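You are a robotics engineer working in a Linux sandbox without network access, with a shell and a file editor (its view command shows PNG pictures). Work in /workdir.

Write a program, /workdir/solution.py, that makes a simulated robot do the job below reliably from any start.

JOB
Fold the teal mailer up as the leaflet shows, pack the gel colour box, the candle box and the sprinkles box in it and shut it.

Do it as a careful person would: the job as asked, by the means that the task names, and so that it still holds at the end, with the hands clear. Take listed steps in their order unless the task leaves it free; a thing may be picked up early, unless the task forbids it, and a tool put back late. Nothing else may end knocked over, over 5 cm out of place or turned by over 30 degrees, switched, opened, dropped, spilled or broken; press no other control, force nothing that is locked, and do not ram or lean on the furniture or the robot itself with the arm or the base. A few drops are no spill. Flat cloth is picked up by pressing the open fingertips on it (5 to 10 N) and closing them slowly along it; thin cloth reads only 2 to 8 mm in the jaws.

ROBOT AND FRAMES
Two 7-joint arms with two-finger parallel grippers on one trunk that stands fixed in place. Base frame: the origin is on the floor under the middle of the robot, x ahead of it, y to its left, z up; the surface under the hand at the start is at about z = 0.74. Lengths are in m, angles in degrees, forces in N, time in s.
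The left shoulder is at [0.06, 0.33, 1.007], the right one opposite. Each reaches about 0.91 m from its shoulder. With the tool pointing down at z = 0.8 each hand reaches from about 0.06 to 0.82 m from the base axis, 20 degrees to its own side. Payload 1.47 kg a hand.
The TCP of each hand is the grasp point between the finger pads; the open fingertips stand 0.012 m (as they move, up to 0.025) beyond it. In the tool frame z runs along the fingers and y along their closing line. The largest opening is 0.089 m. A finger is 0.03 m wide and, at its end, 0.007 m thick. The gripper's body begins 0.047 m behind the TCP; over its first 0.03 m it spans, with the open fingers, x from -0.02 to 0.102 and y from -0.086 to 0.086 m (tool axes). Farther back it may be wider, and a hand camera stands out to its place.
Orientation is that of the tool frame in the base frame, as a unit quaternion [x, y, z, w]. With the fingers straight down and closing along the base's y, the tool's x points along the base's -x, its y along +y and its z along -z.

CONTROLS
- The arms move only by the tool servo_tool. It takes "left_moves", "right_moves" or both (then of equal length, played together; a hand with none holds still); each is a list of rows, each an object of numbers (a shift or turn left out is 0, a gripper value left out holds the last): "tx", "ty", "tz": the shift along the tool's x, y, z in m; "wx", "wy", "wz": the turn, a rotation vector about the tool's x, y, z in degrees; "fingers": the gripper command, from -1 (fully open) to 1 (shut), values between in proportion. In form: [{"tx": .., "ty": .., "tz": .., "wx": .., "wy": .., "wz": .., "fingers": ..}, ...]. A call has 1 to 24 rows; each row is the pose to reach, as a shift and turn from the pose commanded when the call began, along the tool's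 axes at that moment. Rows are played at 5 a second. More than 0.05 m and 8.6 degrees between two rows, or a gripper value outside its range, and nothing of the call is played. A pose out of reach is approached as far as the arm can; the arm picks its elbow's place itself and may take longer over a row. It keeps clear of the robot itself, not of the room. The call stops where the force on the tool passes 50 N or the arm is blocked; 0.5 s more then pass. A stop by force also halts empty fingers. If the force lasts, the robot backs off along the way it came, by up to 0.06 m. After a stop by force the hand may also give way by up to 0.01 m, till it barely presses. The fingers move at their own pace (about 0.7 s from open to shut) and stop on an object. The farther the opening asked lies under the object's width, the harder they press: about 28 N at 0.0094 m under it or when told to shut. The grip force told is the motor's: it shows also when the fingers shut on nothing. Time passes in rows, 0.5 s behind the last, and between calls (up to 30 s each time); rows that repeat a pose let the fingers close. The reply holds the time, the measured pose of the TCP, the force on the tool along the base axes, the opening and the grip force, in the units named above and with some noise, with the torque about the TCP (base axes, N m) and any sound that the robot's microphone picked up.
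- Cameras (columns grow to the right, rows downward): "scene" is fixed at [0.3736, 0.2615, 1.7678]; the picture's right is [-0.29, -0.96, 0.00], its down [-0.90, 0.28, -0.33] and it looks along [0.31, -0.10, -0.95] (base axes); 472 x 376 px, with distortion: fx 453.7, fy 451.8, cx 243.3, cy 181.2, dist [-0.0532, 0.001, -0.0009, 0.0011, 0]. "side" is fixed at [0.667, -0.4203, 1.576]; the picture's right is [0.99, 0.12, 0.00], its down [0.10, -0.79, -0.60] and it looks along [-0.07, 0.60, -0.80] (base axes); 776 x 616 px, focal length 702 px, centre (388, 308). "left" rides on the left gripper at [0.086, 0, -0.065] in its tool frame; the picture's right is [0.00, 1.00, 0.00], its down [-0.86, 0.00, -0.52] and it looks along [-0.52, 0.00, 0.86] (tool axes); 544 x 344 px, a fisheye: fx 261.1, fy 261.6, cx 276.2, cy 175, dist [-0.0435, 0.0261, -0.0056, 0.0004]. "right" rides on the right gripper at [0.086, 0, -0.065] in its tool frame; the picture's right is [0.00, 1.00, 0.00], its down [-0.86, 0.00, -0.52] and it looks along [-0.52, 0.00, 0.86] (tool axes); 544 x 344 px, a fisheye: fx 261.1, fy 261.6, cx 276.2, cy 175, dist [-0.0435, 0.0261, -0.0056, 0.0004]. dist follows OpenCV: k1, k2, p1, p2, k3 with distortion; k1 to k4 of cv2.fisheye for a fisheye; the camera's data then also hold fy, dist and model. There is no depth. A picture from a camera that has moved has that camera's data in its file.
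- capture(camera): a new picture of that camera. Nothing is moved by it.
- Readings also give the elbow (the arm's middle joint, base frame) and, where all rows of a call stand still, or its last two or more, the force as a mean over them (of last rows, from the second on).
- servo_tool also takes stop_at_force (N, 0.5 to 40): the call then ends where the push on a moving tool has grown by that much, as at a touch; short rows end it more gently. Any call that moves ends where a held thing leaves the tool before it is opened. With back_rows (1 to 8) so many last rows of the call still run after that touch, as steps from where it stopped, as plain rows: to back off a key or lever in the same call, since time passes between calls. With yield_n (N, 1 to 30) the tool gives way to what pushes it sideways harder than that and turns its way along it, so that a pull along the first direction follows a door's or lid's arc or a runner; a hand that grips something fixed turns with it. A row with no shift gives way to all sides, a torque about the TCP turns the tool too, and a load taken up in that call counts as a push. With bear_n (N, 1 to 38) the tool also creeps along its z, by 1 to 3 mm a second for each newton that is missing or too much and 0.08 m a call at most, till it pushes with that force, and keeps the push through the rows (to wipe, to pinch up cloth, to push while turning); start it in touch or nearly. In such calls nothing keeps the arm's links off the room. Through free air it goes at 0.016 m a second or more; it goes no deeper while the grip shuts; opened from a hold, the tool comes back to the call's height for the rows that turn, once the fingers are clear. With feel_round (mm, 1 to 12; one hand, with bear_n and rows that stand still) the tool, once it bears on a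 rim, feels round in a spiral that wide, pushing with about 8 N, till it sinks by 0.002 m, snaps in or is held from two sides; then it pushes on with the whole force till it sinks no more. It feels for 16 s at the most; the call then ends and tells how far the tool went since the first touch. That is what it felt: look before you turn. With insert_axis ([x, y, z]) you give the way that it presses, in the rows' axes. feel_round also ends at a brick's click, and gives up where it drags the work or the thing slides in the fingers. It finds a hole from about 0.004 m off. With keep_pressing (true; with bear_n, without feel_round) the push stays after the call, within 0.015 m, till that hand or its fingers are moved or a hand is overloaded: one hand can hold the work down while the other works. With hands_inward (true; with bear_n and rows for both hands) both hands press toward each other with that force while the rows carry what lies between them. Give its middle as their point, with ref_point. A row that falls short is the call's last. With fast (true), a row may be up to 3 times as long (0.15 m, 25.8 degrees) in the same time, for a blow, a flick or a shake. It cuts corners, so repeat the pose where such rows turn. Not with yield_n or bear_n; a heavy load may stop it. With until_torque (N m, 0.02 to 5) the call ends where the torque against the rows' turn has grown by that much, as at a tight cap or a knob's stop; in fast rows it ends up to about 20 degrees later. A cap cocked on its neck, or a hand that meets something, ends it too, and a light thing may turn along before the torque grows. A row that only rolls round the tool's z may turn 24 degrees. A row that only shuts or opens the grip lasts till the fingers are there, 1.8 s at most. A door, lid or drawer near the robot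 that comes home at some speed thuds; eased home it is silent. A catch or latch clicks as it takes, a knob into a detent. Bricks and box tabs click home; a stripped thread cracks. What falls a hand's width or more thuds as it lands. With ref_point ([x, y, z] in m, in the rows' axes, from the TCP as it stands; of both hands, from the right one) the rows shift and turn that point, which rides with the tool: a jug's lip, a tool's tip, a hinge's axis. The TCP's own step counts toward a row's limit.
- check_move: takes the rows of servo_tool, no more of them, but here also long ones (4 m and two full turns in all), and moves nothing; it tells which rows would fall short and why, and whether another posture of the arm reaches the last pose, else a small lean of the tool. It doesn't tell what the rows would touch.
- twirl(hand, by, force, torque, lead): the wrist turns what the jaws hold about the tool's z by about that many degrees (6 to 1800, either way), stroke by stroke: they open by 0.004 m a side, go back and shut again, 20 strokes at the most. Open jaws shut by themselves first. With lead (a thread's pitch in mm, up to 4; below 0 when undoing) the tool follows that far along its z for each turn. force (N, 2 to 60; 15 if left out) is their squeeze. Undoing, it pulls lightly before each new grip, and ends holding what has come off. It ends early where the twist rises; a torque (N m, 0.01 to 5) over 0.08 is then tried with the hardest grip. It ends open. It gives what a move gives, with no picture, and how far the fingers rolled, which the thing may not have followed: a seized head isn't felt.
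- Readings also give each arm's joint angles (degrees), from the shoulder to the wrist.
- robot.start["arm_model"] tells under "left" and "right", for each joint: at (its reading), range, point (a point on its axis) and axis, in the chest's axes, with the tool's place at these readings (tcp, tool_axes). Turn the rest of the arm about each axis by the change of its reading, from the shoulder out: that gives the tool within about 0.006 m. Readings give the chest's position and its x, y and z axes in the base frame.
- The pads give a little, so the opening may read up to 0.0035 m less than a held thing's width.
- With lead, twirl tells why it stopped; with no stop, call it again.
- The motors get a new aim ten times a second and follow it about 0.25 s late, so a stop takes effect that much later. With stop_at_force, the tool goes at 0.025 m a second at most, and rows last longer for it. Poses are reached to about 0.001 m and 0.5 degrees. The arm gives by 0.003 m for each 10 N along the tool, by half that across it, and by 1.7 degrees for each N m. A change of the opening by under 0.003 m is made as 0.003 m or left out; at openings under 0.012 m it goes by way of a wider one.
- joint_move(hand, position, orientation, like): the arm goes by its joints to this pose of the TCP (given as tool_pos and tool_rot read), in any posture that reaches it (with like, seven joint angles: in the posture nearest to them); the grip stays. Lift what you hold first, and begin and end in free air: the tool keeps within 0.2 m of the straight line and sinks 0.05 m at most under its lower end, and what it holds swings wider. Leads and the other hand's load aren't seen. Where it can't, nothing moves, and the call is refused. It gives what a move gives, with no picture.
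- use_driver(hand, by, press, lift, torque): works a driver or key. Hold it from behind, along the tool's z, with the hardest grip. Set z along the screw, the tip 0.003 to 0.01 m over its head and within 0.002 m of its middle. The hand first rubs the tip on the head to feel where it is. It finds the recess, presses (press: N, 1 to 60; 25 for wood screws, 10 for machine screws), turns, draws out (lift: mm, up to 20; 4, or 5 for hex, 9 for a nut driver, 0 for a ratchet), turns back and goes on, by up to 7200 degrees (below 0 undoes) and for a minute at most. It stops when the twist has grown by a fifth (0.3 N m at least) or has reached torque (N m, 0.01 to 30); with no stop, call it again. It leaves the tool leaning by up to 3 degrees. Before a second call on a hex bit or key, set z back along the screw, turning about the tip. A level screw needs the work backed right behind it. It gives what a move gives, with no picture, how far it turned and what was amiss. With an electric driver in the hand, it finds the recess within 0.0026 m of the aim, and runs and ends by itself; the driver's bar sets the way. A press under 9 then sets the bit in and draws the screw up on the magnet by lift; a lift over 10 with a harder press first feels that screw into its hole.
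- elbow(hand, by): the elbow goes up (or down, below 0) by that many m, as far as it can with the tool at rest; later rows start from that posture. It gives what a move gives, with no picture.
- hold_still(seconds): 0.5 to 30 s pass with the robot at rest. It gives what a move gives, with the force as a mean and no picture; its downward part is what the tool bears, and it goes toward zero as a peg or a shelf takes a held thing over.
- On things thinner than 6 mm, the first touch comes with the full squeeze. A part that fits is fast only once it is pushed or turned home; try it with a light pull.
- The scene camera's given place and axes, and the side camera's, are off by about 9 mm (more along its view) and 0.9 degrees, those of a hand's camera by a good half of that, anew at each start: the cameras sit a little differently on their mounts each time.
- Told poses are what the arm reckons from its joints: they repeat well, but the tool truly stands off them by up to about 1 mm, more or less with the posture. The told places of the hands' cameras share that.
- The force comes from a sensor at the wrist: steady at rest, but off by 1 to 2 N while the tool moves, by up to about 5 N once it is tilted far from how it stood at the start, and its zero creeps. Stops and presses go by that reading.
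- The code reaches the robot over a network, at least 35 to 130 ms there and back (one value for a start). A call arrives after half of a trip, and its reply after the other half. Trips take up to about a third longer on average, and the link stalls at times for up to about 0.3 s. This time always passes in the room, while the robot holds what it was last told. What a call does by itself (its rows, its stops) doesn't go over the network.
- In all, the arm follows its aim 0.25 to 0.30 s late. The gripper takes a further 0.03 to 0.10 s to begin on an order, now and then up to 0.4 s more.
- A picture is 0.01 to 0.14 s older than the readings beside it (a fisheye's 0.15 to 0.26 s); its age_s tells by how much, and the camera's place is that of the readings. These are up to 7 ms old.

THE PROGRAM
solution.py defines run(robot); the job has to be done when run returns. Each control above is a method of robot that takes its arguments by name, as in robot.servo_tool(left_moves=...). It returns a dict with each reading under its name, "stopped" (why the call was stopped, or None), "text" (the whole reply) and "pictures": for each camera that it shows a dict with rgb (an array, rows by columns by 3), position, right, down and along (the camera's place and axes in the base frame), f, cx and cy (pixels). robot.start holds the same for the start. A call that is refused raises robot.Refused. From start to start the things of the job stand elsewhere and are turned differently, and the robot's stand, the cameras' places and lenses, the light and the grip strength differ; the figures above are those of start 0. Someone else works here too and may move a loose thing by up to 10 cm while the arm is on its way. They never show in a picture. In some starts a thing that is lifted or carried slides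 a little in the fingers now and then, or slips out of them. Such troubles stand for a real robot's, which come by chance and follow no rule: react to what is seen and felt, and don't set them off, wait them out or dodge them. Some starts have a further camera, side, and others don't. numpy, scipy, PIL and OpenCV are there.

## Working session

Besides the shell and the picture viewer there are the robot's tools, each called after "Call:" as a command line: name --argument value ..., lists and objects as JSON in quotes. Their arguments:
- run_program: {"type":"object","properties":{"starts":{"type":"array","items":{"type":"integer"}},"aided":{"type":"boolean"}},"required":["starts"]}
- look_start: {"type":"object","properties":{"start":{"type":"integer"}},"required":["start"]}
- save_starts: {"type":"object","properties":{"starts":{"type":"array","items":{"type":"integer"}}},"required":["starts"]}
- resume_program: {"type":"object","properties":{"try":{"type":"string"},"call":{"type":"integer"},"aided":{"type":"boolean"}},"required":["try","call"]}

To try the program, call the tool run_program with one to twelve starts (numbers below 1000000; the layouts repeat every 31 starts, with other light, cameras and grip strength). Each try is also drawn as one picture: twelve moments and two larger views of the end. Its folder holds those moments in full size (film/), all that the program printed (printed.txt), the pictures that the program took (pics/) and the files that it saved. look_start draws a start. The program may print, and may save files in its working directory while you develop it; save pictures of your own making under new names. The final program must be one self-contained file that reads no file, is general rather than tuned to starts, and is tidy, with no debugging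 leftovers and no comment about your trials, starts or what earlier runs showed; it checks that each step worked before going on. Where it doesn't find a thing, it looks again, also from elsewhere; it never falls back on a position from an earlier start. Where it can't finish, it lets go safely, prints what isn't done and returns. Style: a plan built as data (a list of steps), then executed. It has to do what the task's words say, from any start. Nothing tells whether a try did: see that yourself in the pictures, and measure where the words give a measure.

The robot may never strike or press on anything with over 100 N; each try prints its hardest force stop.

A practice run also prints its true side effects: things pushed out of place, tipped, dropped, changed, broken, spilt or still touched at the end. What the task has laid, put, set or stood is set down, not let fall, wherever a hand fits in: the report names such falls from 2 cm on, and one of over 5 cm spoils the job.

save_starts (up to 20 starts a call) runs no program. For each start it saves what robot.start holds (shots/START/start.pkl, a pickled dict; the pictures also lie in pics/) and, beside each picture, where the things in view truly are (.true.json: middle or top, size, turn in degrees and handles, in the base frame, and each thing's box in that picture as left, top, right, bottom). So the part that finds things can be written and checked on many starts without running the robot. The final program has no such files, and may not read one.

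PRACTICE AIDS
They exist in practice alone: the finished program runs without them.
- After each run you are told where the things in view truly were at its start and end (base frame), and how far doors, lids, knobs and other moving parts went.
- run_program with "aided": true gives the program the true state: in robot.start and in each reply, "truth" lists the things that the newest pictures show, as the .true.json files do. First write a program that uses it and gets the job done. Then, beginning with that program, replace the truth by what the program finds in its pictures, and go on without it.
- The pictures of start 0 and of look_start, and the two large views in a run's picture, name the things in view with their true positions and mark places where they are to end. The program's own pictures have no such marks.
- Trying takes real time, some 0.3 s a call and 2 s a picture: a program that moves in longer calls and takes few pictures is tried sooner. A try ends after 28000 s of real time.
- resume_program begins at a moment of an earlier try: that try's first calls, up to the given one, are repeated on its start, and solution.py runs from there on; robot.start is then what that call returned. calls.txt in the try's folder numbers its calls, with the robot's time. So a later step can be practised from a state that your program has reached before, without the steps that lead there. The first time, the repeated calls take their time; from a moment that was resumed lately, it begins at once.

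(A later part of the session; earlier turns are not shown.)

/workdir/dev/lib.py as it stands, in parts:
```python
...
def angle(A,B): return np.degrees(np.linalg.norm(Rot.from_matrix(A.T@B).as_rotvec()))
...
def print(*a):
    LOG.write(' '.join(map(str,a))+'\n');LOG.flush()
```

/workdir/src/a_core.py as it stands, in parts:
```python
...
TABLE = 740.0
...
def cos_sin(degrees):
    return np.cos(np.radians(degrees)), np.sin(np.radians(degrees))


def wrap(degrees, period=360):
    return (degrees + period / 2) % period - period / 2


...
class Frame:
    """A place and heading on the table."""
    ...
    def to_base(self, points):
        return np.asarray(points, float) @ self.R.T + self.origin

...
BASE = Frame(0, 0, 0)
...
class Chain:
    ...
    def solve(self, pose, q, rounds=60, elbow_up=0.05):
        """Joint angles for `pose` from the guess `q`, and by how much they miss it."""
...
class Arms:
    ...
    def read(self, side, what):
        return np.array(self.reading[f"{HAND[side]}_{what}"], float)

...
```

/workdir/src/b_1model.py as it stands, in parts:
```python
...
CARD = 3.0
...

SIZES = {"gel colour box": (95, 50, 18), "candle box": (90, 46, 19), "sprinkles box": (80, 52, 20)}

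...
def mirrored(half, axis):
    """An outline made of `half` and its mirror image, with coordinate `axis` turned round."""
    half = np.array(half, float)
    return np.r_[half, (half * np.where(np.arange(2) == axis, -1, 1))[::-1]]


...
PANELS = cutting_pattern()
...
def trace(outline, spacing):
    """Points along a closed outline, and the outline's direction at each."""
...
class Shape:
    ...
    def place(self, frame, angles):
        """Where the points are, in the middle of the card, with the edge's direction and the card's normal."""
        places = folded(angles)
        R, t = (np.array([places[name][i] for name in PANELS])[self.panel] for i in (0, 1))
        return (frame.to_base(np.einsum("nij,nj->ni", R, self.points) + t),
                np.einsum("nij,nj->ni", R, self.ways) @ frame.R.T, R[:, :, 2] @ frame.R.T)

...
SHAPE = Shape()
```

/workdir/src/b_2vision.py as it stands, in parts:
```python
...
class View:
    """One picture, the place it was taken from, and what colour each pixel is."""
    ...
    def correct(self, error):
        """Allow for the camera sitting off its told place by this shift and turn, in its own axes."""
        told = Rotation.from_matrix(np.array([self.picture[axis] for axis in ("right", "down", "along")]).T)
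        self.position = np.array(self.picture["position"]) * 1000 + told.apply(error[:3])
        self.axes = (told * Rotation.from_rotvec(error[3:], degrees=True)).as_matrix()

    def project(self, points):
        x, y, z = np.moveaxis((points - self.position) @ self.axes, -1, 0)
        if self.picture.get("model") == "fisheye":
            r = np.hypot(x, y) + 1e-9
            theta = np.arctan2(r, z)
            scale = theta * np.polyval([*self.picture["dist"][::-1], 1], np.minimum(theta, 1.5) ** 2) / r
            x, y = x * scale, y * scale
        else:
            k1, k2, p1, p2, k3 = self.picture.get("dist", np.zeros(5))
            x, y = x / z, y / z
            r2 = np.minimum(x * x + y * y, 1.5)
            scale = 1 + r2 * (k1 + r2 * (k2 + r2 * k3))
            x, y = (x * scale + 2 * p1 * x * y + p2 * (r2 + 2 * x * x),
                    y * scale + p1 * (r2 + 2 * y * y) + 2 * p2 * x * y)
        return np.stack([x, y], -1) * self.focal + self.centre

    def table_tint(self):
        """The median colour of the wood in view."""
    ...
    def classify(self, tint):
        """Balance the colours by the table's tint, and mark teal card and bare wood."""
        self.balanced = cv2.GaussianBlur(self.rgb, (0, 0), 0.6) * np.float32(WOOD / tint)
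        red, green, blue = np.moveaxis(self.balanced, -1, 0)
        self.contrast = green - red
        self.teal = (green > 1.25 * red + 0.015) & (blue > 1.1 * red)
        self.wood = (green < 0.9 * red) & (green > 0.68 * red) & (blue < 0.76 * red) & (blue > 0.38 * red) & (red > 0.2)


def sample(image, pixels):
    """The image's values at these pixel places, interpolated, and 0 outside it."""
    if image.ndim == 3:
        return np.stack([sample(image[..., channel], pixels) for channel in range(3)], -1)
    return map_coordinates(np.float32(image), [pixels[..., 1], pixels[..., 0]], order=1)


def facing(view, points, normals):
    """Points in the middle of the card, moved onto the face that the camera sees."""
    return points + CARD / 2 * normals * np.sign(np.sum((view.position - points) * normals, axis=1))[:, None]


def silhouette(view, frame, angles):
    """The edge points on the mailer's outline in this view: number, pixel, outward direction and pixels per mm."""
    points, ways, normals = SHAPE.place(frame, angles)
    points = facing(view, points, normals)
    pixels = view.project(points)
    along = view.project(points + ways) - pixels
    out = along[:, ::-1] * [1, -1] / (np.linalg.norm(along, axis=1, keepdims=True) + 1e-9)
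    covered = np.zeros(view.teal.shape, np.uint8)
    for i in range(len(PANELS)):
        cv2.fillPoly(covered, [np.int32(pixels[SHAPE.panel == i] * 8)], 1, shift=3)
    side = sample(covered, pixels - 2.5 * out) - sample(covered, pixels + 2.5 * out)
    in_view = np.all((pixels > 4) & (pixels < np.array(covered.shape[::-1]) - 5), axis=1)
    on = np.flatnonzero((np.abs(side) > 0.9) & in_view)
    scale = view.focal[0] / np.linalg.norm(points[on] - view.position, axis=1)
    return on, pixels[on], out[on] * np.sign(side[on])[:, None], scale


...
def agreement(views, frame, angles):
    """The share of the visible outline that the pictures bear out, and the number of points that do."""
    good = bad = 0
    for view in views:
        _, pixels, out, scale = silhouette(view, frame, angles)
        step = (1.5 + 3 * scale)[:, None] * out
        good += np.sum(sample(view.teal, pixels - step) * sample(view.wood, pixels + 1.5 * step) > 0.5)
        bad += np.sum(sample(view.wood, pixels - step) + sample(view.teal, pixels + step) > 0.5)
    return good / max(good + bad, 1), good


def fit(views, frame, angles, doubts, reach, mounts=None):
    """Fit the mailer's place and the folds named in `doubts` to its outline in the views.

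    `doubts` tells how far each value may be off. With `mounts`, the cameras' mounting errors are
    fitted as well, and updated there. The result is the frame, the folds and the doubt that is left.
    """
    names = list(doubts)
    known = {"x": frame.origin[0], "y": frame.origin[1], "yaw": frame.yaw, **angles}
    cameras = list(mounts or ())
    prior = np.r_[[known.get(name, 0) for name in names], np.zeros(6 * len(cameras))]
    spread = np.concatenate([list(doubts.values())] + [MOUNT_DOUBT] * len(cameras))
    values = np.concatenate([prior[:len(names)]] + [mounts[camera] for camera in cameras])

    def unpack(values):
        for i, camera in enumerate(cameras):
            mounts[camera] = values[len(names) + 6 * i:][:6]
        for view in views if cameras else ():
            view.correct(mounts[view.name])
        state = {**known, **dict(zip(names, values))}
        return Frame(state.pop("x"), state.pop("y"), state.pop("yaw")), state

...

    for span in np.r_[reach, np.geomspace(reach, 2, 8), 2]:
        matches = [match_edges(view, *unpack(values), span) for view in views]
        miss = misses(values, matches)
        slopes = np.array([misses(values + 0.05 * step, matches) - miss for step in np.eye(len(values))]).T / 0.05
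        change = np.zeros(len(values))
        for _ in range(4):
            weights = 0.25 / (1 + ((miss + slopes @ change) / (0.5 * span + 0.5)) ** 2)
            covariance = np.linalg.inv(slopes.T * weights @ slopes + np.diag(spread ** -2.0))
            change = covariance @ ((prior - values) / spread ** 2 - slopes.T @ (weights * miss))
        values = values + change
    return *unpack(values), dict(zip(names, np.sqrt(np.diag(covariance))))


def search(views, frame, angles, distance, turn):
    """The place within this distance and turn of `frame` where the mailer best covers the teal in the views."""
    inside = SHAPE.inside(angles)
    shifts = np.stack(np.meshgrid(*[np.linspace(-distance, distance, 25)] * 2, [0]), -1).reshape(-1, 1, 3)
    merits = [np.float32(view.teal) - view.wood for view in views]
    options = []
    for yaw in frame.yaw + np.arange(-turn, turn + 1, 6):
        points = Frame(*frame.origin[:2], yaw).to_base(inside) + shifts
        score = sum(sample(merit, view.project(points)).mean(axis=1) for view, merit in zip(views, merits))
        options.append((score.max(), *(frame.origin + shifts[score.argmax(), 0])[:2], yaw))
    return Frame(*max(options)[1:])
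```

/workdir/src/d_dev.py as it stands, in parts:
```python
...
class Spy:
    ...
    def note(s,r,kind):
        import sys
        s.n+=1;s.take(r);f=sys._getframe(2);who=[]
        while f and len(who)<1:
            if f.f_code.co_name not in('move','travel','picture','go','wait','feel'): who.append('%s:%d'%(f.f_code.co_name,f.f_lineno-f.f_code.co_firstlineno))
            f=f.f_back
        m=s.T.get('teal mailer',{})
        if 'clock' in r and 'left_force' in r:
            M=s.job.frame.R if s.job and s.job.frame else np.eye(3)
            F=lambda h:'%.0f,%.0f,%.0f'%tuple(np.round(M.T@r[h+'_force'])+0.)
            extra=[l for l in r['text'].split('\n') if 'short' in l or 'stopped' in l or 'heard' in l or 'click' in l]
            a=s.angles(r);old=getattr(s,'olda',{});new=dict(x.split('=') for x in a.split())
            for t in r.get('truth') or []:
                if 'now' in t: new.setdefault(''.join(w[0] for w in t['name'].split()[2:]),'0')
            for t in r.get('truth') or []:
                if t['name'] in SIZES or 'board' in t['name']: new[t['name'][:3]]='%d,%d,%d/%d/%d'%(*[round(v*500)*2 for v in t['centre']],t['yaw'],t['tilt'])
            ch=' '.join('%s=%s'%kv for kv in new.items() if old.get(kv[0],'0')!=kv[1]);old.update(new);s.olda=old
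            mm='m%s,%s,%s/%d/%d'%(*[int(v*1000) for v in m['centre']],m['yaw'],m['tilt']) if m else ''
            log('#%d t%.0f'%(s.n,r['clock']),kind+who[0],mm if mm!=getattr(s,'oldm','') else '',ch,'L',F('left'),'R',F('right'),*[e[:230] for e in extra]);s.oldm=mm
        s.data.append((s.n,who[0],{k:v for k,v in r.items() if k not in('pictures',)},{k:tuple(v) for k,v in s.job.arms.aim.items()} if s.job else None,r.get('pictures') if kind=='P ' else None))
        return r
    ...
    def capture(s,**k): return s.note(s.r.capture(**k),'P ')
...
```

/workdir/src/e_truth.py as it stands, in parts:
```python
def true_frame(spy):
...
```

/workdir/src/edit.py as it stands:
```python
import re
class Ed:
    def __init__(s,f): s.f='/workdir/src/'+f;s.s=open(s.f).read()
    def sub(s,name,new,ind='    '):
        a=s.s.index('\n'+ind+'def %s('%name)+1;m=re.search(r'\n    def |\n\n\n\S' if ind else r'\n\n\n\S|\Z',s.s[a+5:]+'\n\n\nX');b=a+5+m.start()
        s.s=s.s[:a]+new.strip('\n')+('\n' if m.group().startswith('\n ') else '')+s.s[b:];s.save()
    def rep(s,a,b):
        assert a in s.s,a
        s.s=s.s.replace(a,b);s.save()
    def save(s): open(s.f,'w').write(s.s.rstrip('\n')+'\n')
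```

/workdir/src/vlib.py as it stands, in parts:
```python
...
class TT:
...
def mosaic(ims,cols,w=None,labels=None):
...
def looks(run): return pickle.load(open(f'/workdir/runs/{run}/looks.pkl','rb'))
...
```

```bash
cd /workdir/src; cat > /tmp/p.py <<'E'
from edit import Ed
e=Ed('b_2vision.py')
e.rep('''        self.wood = (green < 0.9 * red) & (green > 0.68 * red) & (blue < 0.76 * red) & (blue > 0.38 * red) & (red > 0.2)
''','''        self.wood = (green < 0.9 * red) & (green > 0.68 * red) & (blue < 0.76 * red) & (blue > 0.38 * red) & (red > 0.2)
        self.merit = np.float32(self.teal) - self.wood


class Eyes:
    """The cameras that every start has, with the tint and the mounting error of each."""

    CAMERAS = "scene", "left", "right"

    def __init__(self, robot):
        self.robot, self.tints = robot, {}
        self.mounts = {name: np.zeros(6) for name in self.CAMERAS}

    def shoot(self, cameras=CAMERAS):
        time.sleep(0.3)  # a picture is older than the pose that comes with it
        return [View(name, self.robot.capture(camera=name)["pictures"][name]) for name in cameras]

    def learn_tints(self, views):
        self.tints = {name: np.median([view.table_tint() for view in views if view.name == name], axis=0)
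                      for name in self.CAMERAS}

    def develop(self, views):
        for view in views:
            view.correct(self.mounts[view.name])
            view.classify(self.tints[view.name])
        return views

    def views(self, cameras=CAMERAS):
        return self.develop(self.shoot(cameras))
''')
e.rep('''def silhouette(''','''def cover(view, pixels):
    """The part of the picture that the mailer covers, given the pixels of its edge points."""
    covered = np.zeros(view.teal.shape, np.uint8)
    for i in range(len(PANELS)):
        cv2.fillPoly(covered, [np.int32(pixels[SHAPE.panel == i] * 8)], 1, shift=3)
    return covered


def silhouette(''')
e.rep('''    covered = np.zeros(view.teal.shape, np.uint8)
    for i in range(len(PANELS)):
        cv2.fillPoly(covered, [np.int32(pixels[SHAPE.panel == i] * 8)], 1, shift=3)
    side =''','''    covered = cover(view, pixels)
    side =''')
e.rep('''    merits = [np.float32(view.teal) - view.wood for view in views]
''','')
e.rep("sum(sample(merit, view.project(points)).mean(axis=1) for view, merit in zip(views, merits))","sum(sample(view.merit, view.project(points)).mean(axis=1) for view in views)")
e.rep('''    """The share of the visible outline that the pictures bear out, and the number of points that do."""''','''    """The share of the visible outline that the pictures bear out."""''')
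e.rep("return good / max(good + bad, 1), good","return good / max(good + bad, 80)")
e.rep("The result is the frame, the folds and the doubt that is left.","The result is the frame and the folds.")
e.rep("return *unpack(values), dict(zip(names, np.sqrt(np.diag(covariance))))","return unpack(values)")
e.rep('''            covariance = np.linalg.inv(slopes.T * weights @ slopes + np.diag(spread ** -2.0))
            change = covariance @ ((prior - values) / spread ** 2 - slopes.T @ (weights * miss))''','''            change = np.linalg.solve(slopes.T * weights @ slopes + np.diag(spread ** -2.0),
                                     (prior - values) / spread ** 2 - slopes.T @ (weights * miss))''')
e.s+='''

def scan(views, frame, angles, fold):
    """The angle of one fold at which the mailer best covers the teal; a hidden fold keeps its angle."""
    guess = angles.get(fold, 0)

    def merit(angle):
        points = SHAPE.place(frame, {**angles, fold: angle})[0]
        return sum(np.sum(view.merit * cover(view, view.project(points))) for view in views) - abs(angle - guess)

    return max(np.arange(wrap(guess, 7) - 7, 105, 7), key=merit)


def track(views, frame, angles, changed, fixed):
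    """Follow the mailer from a guess: how well the result agrees with the views, its frame and its folds."""
    for scanned in ((), changed) if changed else ((),):
        for fold in scanned:
            angles = {**angles, fold: scan(views, frame, angles, fold)}
        doubts = {"x": 8, "y": 8, "yaw": 3, **{fold: 5 for fold, angle in angles.items() if angle and fold not in fixed}}
        frame, fitted = fit(views, frame, angles, doubts, 14)
    return agreement(views, frame, fitted), frame, fitted
''';e.save()
E
PYTHONPATH=. python3 /tmp/p.py
cat > b_3things.py <<'E'


# ------------------------------------------------------------------------------- small boxes

Item = namedtuple("Item", "length width height colour")
ITEMS = {
    "gel colour box": Item(95, 50, 18, "white"),
    "candle box": Item(90, 46, 19, "yellow"),
    "sprinkles box": Item(80, 52, 20, "pink"),
}
BOARD = 8.0


def print_colours(view):
    """Where the picture is white, yellow and pink."""
    red, green, blue = np.moveaxis(view.balanced, -1, 0)
    yellow = (blue < 0.5 * green) & (green > 0.74 * red) & (green < 1.1 * red) & (red > 0.3)
    pink = (red > 1.15 * green) & (blue > green) & (blue < red) & (red > 0.3)
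    white = (blue > 0.84 * green) & (green > 0.9 * red) & (green < 1.15 * red) & (green > 0.5)
    return {"white": white, "yellow": yellow, "pink": pink}


def patches(view, colour):
    """The convex outlines of the patches of this colour, each with and without the glare beside it."""
    colours = print_colours(view)
    others = np.any([mask for name, mask in colours.items() if name not in (colour, "white")], axis=0)
    brightness = view.balanced[..., 1]
    masks = ([colours[colour] & (brightness > least) for least in (0.5, 0.65, 0.85)] if colour == "white"
             else [colours[colour], colours[colour] | (brightness > 0.85) & ~view.wood])
    for mask in masks:
        mask = cv2.morphologyEx(np.uint8(mask), cv2.MORPH_OPEN, np.ones((3, 3)))
        mask = cv2.morphologyEx(mask, cv2.MORPH_CLOSE, np.ones((7, 7)))
        for contour in cv2.findContours(mask, cv2.RETR_EXTERNAL, cv2.CHAIN_APPROX_SIMPLE)[0]:
            hull = cv2.convexHull(contour)[:, 0]
            if cv2.contourArea(hull) > 400:
                within = cv2.fillConvexPoly(np.zeros_like(mask), hull, 1) > 0
                if colours[colour][within].mean() > 0.3 and others[within].mean() < 0.12:
                    yield hull


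def box_edges(item):
    """Points along the upper and lower edges of a small box."""
    corners = mirrored([(item.length / 2, -item.width / 2), (item.length / 2, item.width / 2)], 0)
    ring = np.r_[corners, trace(corners, 20)[0]]
    return np.concatenate([np.c_[ring, np.full(len(ring), z)] for z in (0, item.height)])


def locate(view, item, foot, near, distance):
    """Where the box lies within this distance of `near`, given the height of its underside; None if it is not seen."""
    offsets = np.stack(np.meshgrid(*[np.linspace(-distance, distance, 61)] * 2, [0]), -1).reshape(-1, 3)
    spots = [*near[:2], TABLE + foot + item.height] + offsets
    pixels, edges = view.project(spots), box_edges(item) + foot * Z
    ways = np.array(cos_sin(np.arange(0, 360, 10)))
    best, least = None, 2.5

    def misses(place, hull):
        scale = view.focal[0] / np.linalg.norm(Frame(*place).to_base(foot * Z) - view.position)
        return ((view.project(Frame(*place).to_base(edges)) @ ways).max(axis=0) - (hull @ ways).max(axis=0) - 0.5) / scale

    for hull in patches(view, item.colour):
        nearest = np.linalg.norm(pixels - (hull.min(axis=0) + hull.max(axis=0)) / 2, axis=1).argmin()
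        if cv2.pointPolygonTest(hull, tuple(pixels[nearest]), False) < 0:
            continue
        guess = min(([*spots[nearest, :2], yaw] for yaw in range(0, 180, 15)), key=lambda place: np.abs(misses(place, hull)).mean())
        if np.abs(misses(guess, hull)).mean() < 14:
            result = least_squares(misses, guess, args=(hull,), loss="soft_l1")
            if np.abs(result.fun).mean() < least:
                best, least = Frame(*result.x), np.abs(result.fun).mean()
    locate.least=least
    return best


def footing(view, item, place):
    """The height of what the box lies on, by what shows round it: the table, the mailer or the board."""
    ring = view.project(place.to_base(box_edges(item) * [1.2, 1.4, 0] + BOARD / 2 * Z))
    if sample(view.teal, ring).mean() > 0.5:
        return CARD
    return 0 if sample(view.wood, ring).mean() > 0.75 else BOARD


# ------------------------------------------------------------------------- room on the table

class Room:
    """The table's front edge, and how far each spot is from the other things on the table."""

    CORNER, CELL = np.array([100, -500]), 4

    def __init__(self, views, frame):
        x, y = np.meshgrid(*(corner + self.CELL * np.arange(count) for corner, count in zip(self.CORNER, (230, 320))))
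        spots = np.stack([x, y, np.full(x.shape, TABLE)], -1)
        rises = sum(np.median(np.diff(-sample(view.contrast, view.project(spots[100:250])), axis=1), axis=0) for view in views)
        self.edge = x[0, 20 + np.convolve(rises, [1, 2, 1], "same")[20:85].argmax()] + self.CELL / 2
        free = np.zeros(x.shape, np.uint8)
        outline = self.cells(SHAPE.place(frame, {})[0])
        for i in range(len(PANELS)):
            cv2.fillPoly(free, [np.int32(outline[SHAPE.panel == i])], 1)
        for view in views:
            free |= sample(cv2.erode(np.uint8(view.wood), np.ones((3, 3))), view.project(spots)) > 0.5
        free = cv2.morphologyEx(free | (x < self.edge + 10), cv2.MORPH_CLOSE, np.ones((5, 5)))
        self.clearance = self.CELL * (cv2.distanceTransform(free, cv2.DIST_L2, 5) - cv2.distanceTransform(1 - free, cv2.DIST_L2, 5))

    def cells(self, points):
        return (points[..., :2] - self.CORNER) / self.CELL

    def crowding(self, frames, footprint):
        """By how much the footprint comes too near other things, at the worst of these places."""
        points = np.concatenate([frame.to_base(footprint) for frame in frames])
        return max(0, 15 - sample(self.clearance, self.cells(points)).min())

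    def choose(self, options, footprint):
        """The best of these (frame, drawback) pairs that has room for the footprint."""
        return min(options, key=lambda option: option[1] + 10 * self.crowding([option[0]], footprint))[0]

    def path(self, start, goal, footprint):
        """Places on the way from `start` to `goal`, bowed aside as far as is needed to pass other things."""
        def bowed(bow):
            return [Frame(*(start.origin + f * (goal.origin - start.origin))[:2] + np.sin(np.pi * f) * np.array(bow),
                          start.yaw + f * wrap(goal.yaw - start.yaw)) for f in np.linspace(0.1, 1, 10)]

        def drawback(bow):
            frames = bowed(bow)
            overhang = max(0, self.edge + 90 - min(frame.origin[0] for frame in frames))
            return np.hypot(*bow) + 10 * (self.crowding(frames, footprint) + overhang)

        return bowed(min(((dx, dy) for dx in range(-80, 81, 20) for dy in range(-80, 81, 20)), key=drawback))
E
sed -i '/^SIZES/,+1d' b_1model.py; sed -i "s/in SIZES/in ITEMS/" d_dev.py
cat > /tmp/v4.py <<'E'
exec(open('/workdir/src/vlib.py').read())
CAL=pickle.load(open('/tmp/cal.pkl','rb'));ims=[]
for s in (0,7,9,1,19,3,11,24):
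    L=looks(f'046_start{s}');E=Eyes(None);E.tints,E.mounts=CAL[s];t0=time.time()
    V=E.develop([View(c,p) for l in L[:3] for c,p in l['pictures'].items()]);f=true_frame(TT(L[2]['T']))
    room=Room(V,f);fp=SHAPE.place(BASE,{})[0][::2]-BASE.origin
    hands=np.array([(x,y,0) for x in(-275,275) for y in(-30,0,30)])
    opts=[(Frame(x,y,-90-max(0,x+.28*y-530)/6),abs(x-485)+.5*abs(y-165)+5*max(0,room.edge+135-x)) for x in range(445,526,10) for y in range(125,336,10)]
    g=room.choose(opts,np.r_[fp,hands]);P=room.path(f,g,fp)
    print(s,room.edge,g.origin,round(g.yaw),room.crowding([g],np.r_[fp,hands]),room.crowding(P,fp),'%.1fs'%(time.time()-t0))
    im=np.repeat(np.uint8(np.clip(128+room.clearance*8,0,255))[...,None],3,2)
    for fr,c in ((f,(0,160,0)),(P[4],(255,160,0)),(g,(255,0,0))):
        for u,v in np.int32(room.cells(fr.to_base(fp))): im[v,u]=c
    im[:,int((room.edge-100)/4)]=(0,0,255);ims.append(im)
    for i,l in enumerate(L):
        if i<3 or l['who']=='pack' and l['what']!='mailer':
            out=[]
            for c in('scene','right'):
                v=E.develop([View(c,l['pictures'][c])])[0]
                for n,it in ITEMS.items():
                    if i>=3 and n!=l['what'] or i<2: continue
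                    t=l['T'][n];t0=time.time();p=locate(v,it,8,np.array([520,-150]),350)
                    out.append(c[0]+n[0]+(' none' if p is None else ' %.0f,%.0f,%.0f e%.1f f%d'%(*(p.origin[:2]-np.array(t['centre'][:2])*1000),wrap(p.yaw-t['yaw'],180),locate.least,footing(v,it,p))))
            if out: print('    ',i,' | '.join(out),'%.1fs'%(time.time()-t0))
mosaic(ims,4)
E
python3 /tmp/v4.py
```

```text
0 354.0 [495. 265. 740.] -97 0 0 0.2s
     2 sg 2,-2,-3 e0.9 f8 | sc none | ss 1,-1,-0 e2.4 f8 | rg 2,-1,-1 e0.4 f8 | rc 0,-0,-0 e1.1 f8 | rs 0,-2,1 e1.6 f8 0.0s
     25 sg 2,-2,-3 e0.9 f8 | rg 3,2,-2 e1.8 f8 0.0s
     26 sg none | rg 0,0,-0 e0.7 f8 0.0s
     29 sc -0,0,-2 e1.3 f8 | rc 0,2,0 e0.6 f8 0.0s
     30 sc none | rc none 0.0s
     33 ss 0,-2,-3 e2.1 f8 | rs 1,1,-0 e1.6 f8 0.0s
     34 ss none | rs 0,-0,-0 e0.7 f8 0.0s
7 254.0 [445. 235. 740.] -90 2.0 2.0 0.2s
     2 sg 1,-3,0 e1.2 f8 | sc none | ss -0,-2,-1 e2.4 f8 | rg -0,1,-0 e0.5 f8 | rc -2,1,-1 e1.1 f8 | rs -1,1,-0 e1.3 f8 0.0s
9 354.0 [495. 265. 740.] -97 0 0 0.2s
     2 sg 2,-4,-0 e1.4 f8 | sc none | ss 1,-1,0 e1.6 f8 | rg 3,1,-0 e0.7 f8 | rc -0,-1,-0 e0.9 f8 | rs 1,-1,1 e1.9 f8 0.0s
1 358.0 [495. 255. 740.] -96 0 0 0.2s
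     2 sg -1,-4,-0 e1.5 f8 | sc none | ss 0,-2,-4 e2.2 f8 | rg -1,-1,-1 e0.7 f8 | rc 2,-0,-1 e0.9 f8 | rs -1,-1,-3 e1.8 f8 0.0s
19 306.0 [485. 165. 740.] -90 0 0 0.2s
     2 sg none | sc none | ss none | rg none | rc none | rs none 0.0s
3 254.0 [485. 165. 740.] -90 0 0 0.3s
     2 sg none | sc none | ss none | rg none | rc -0,-2,-0 e0.8 f8 | rs none 0.0s
     25 sg none | rg none 0.0s
     26 sg none | rg -1,-1,0 e0.7 f8 0.0s
     29 sc none | rc -1,-2,0 e0.5 f8 0.0s
     30 sc none | rc -1,-1,-0 e0.3 f8 0.0s
     33 ss none | rs -0,-3,1 e1.5 f8 0.0s
     34 ss none | rs -0,-1,0 e1.4 f8 0.0s
11 306.0 [485. 245. 740.] -94 0 0 0.2s
     2 sg none | sc none | ss none | rg none | rc 1,-0,0 e0.9 f8 | rs 1,-0,1 e1.7 f8 0.0s
     25 sg none | rg 2,-3,-2 e0.7 f8 0.1s
     26 sg none | rg -2,0,0 e1.2 f8 0.1s
     29 sc none | rc 1,1,1 e0.7 f8 0.0s
     30 sc none | rc 1,1,0 e0.4 f8 0.0s
     33 ss none | rs 2,1,-1 e1.0 f8 0.0s
     34 ss none | rs -0,1,0 e0.9 f8 0.0s
24 358.0 [495. 245. 740.] -96 0 0 0.2s
     2 sg 3,-6,-1 e0.9 f8 | sc none | ss 2,-3,-2 e1.4 f8 | rg 3,-0,-1 e0.4 f8 | rc 2,-0,0 e1.1 f8 | rs 2,-0,1 e1.4 f8 0.0s
```

View /workdir/v/a.png

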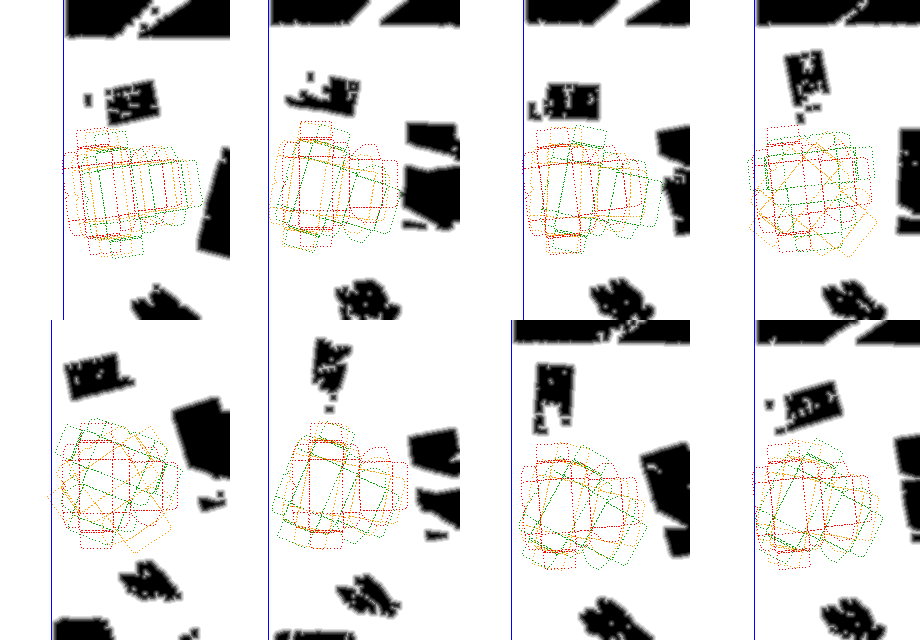

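```bash
cd /workdir/src; cat > /tmp/p.py <<'E'
from edit import Ed
e=Ed('b_2vision.py');e.rep("np.minimum(theta, 1.5)","np.minimum(theta, 1.2)");e.rep("x * x + y * y, 1.5)","x * x + y * y, 0.7)")
e=Ed('b_3things.py')
e.rep('''        for view in views:
            free |= sample(cv2.erode(np.uint8(view.wood), np.ones((3, 3))), view.project(spots)) > 0.5
''','''        bare = sum(sample(cv2.erode(np.uint8(view.wood), np.ones((3, 3))), view.project(spots)) for view in views) > 1.5
        free |= cv2.morphologyEx(np.uint8(bare), cv2.MORPH_OPEN, np.ones((3, 3)))
''')
E
PYTHONPATH=. python3 /tmp/p.py; cat > /tmp/v5.py <<'E'
exec(open('/workdir/src/vlib.py').read())
CAL=pickle.load(open('/tmp/cal.pkl','rb'));ims=[]
for s,i,c in ((0,30,'right'),(3,34,'right'),(9,2,'scene'),(7,2,'right'),(11,2,'right'),(19,2,'right')):
    L=looks(f'046_start{s}');E=Eyes(None);E.tints,E.mounts=CAL[s]
    v=E.develop([View(c,L[i]['pictures'][c])])[0];m=print_colours(v)
    im=np.zeros(v.rgb.shape);im[v.wood]=(120,80,30);im[m['white']]=255;im[m['yellow']]=(255,255,0);im[m['pink']]=(255,100,200);im[m['yellow']&v.wood]=(255,0,0)
    u,w=np.int32(v.project(np.array(L[i]['T']['sprinkles box']['centre'])*1000));r=60 if c=='scene' else 150
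    cut=lambda a:cv2.resize(cv2.getRectSubPix(np.uint8(a),(2*r,2*r),(float(u),float(w))),(220,220))
    ims+=[cut(v.rgb),cut(im)]
    for n in ITEMS:
        t=L[i]['T'][n];f=Frame(*np.array(t['centre'][:2])*1000,t['yaw']);it=ITEMS[n];px=v.project(f.to_base(box_edges(it)*[.85,.8,0]+[0,0,8+it.height]));print(s,n[:3],np.median(sample(v.balanced,px),0).round(2).tolist(),end=' ')
    print()
mosaic(ims,6)
E
python3 /tmp/v5.py | sed -E 's/([0-9]\.[0-9]{2})[0-9]*/\1/g'
```

```text
0 gel [0.0, 0.0, 0.0] 0 can [1.08, 1.07, 0.51] 0 spr [1.09, 0.82, 0.89] 
3 gel [0.0, 0.0, 0.0] 3 can [0.0, 0.0, 0.0] 3 spr [1.12, 0.75, 0.81] 
9 gel [1.25, 1.19, 1.09] 9 can [1.25, 1.16, 0.73] 9 spr [1.25, 0.95, 0.98] 
7 gel [1.11, 1.07, 1.01] 7 can [1.11, 1.07, 0.46] 7 spr [1.11, 0.83, 0.91] 
11 gel [0.0, 0.0, 0.0] 11 can [1.17, 1.05, 0.43] 11 spr [1.15, 0.85, 0.93] 
19 gel [0.0, 0.0, 0.0] 19 can [0.0, 0.0, 0.0] 19 spr [0.0, 0.0, 0.0] 
```

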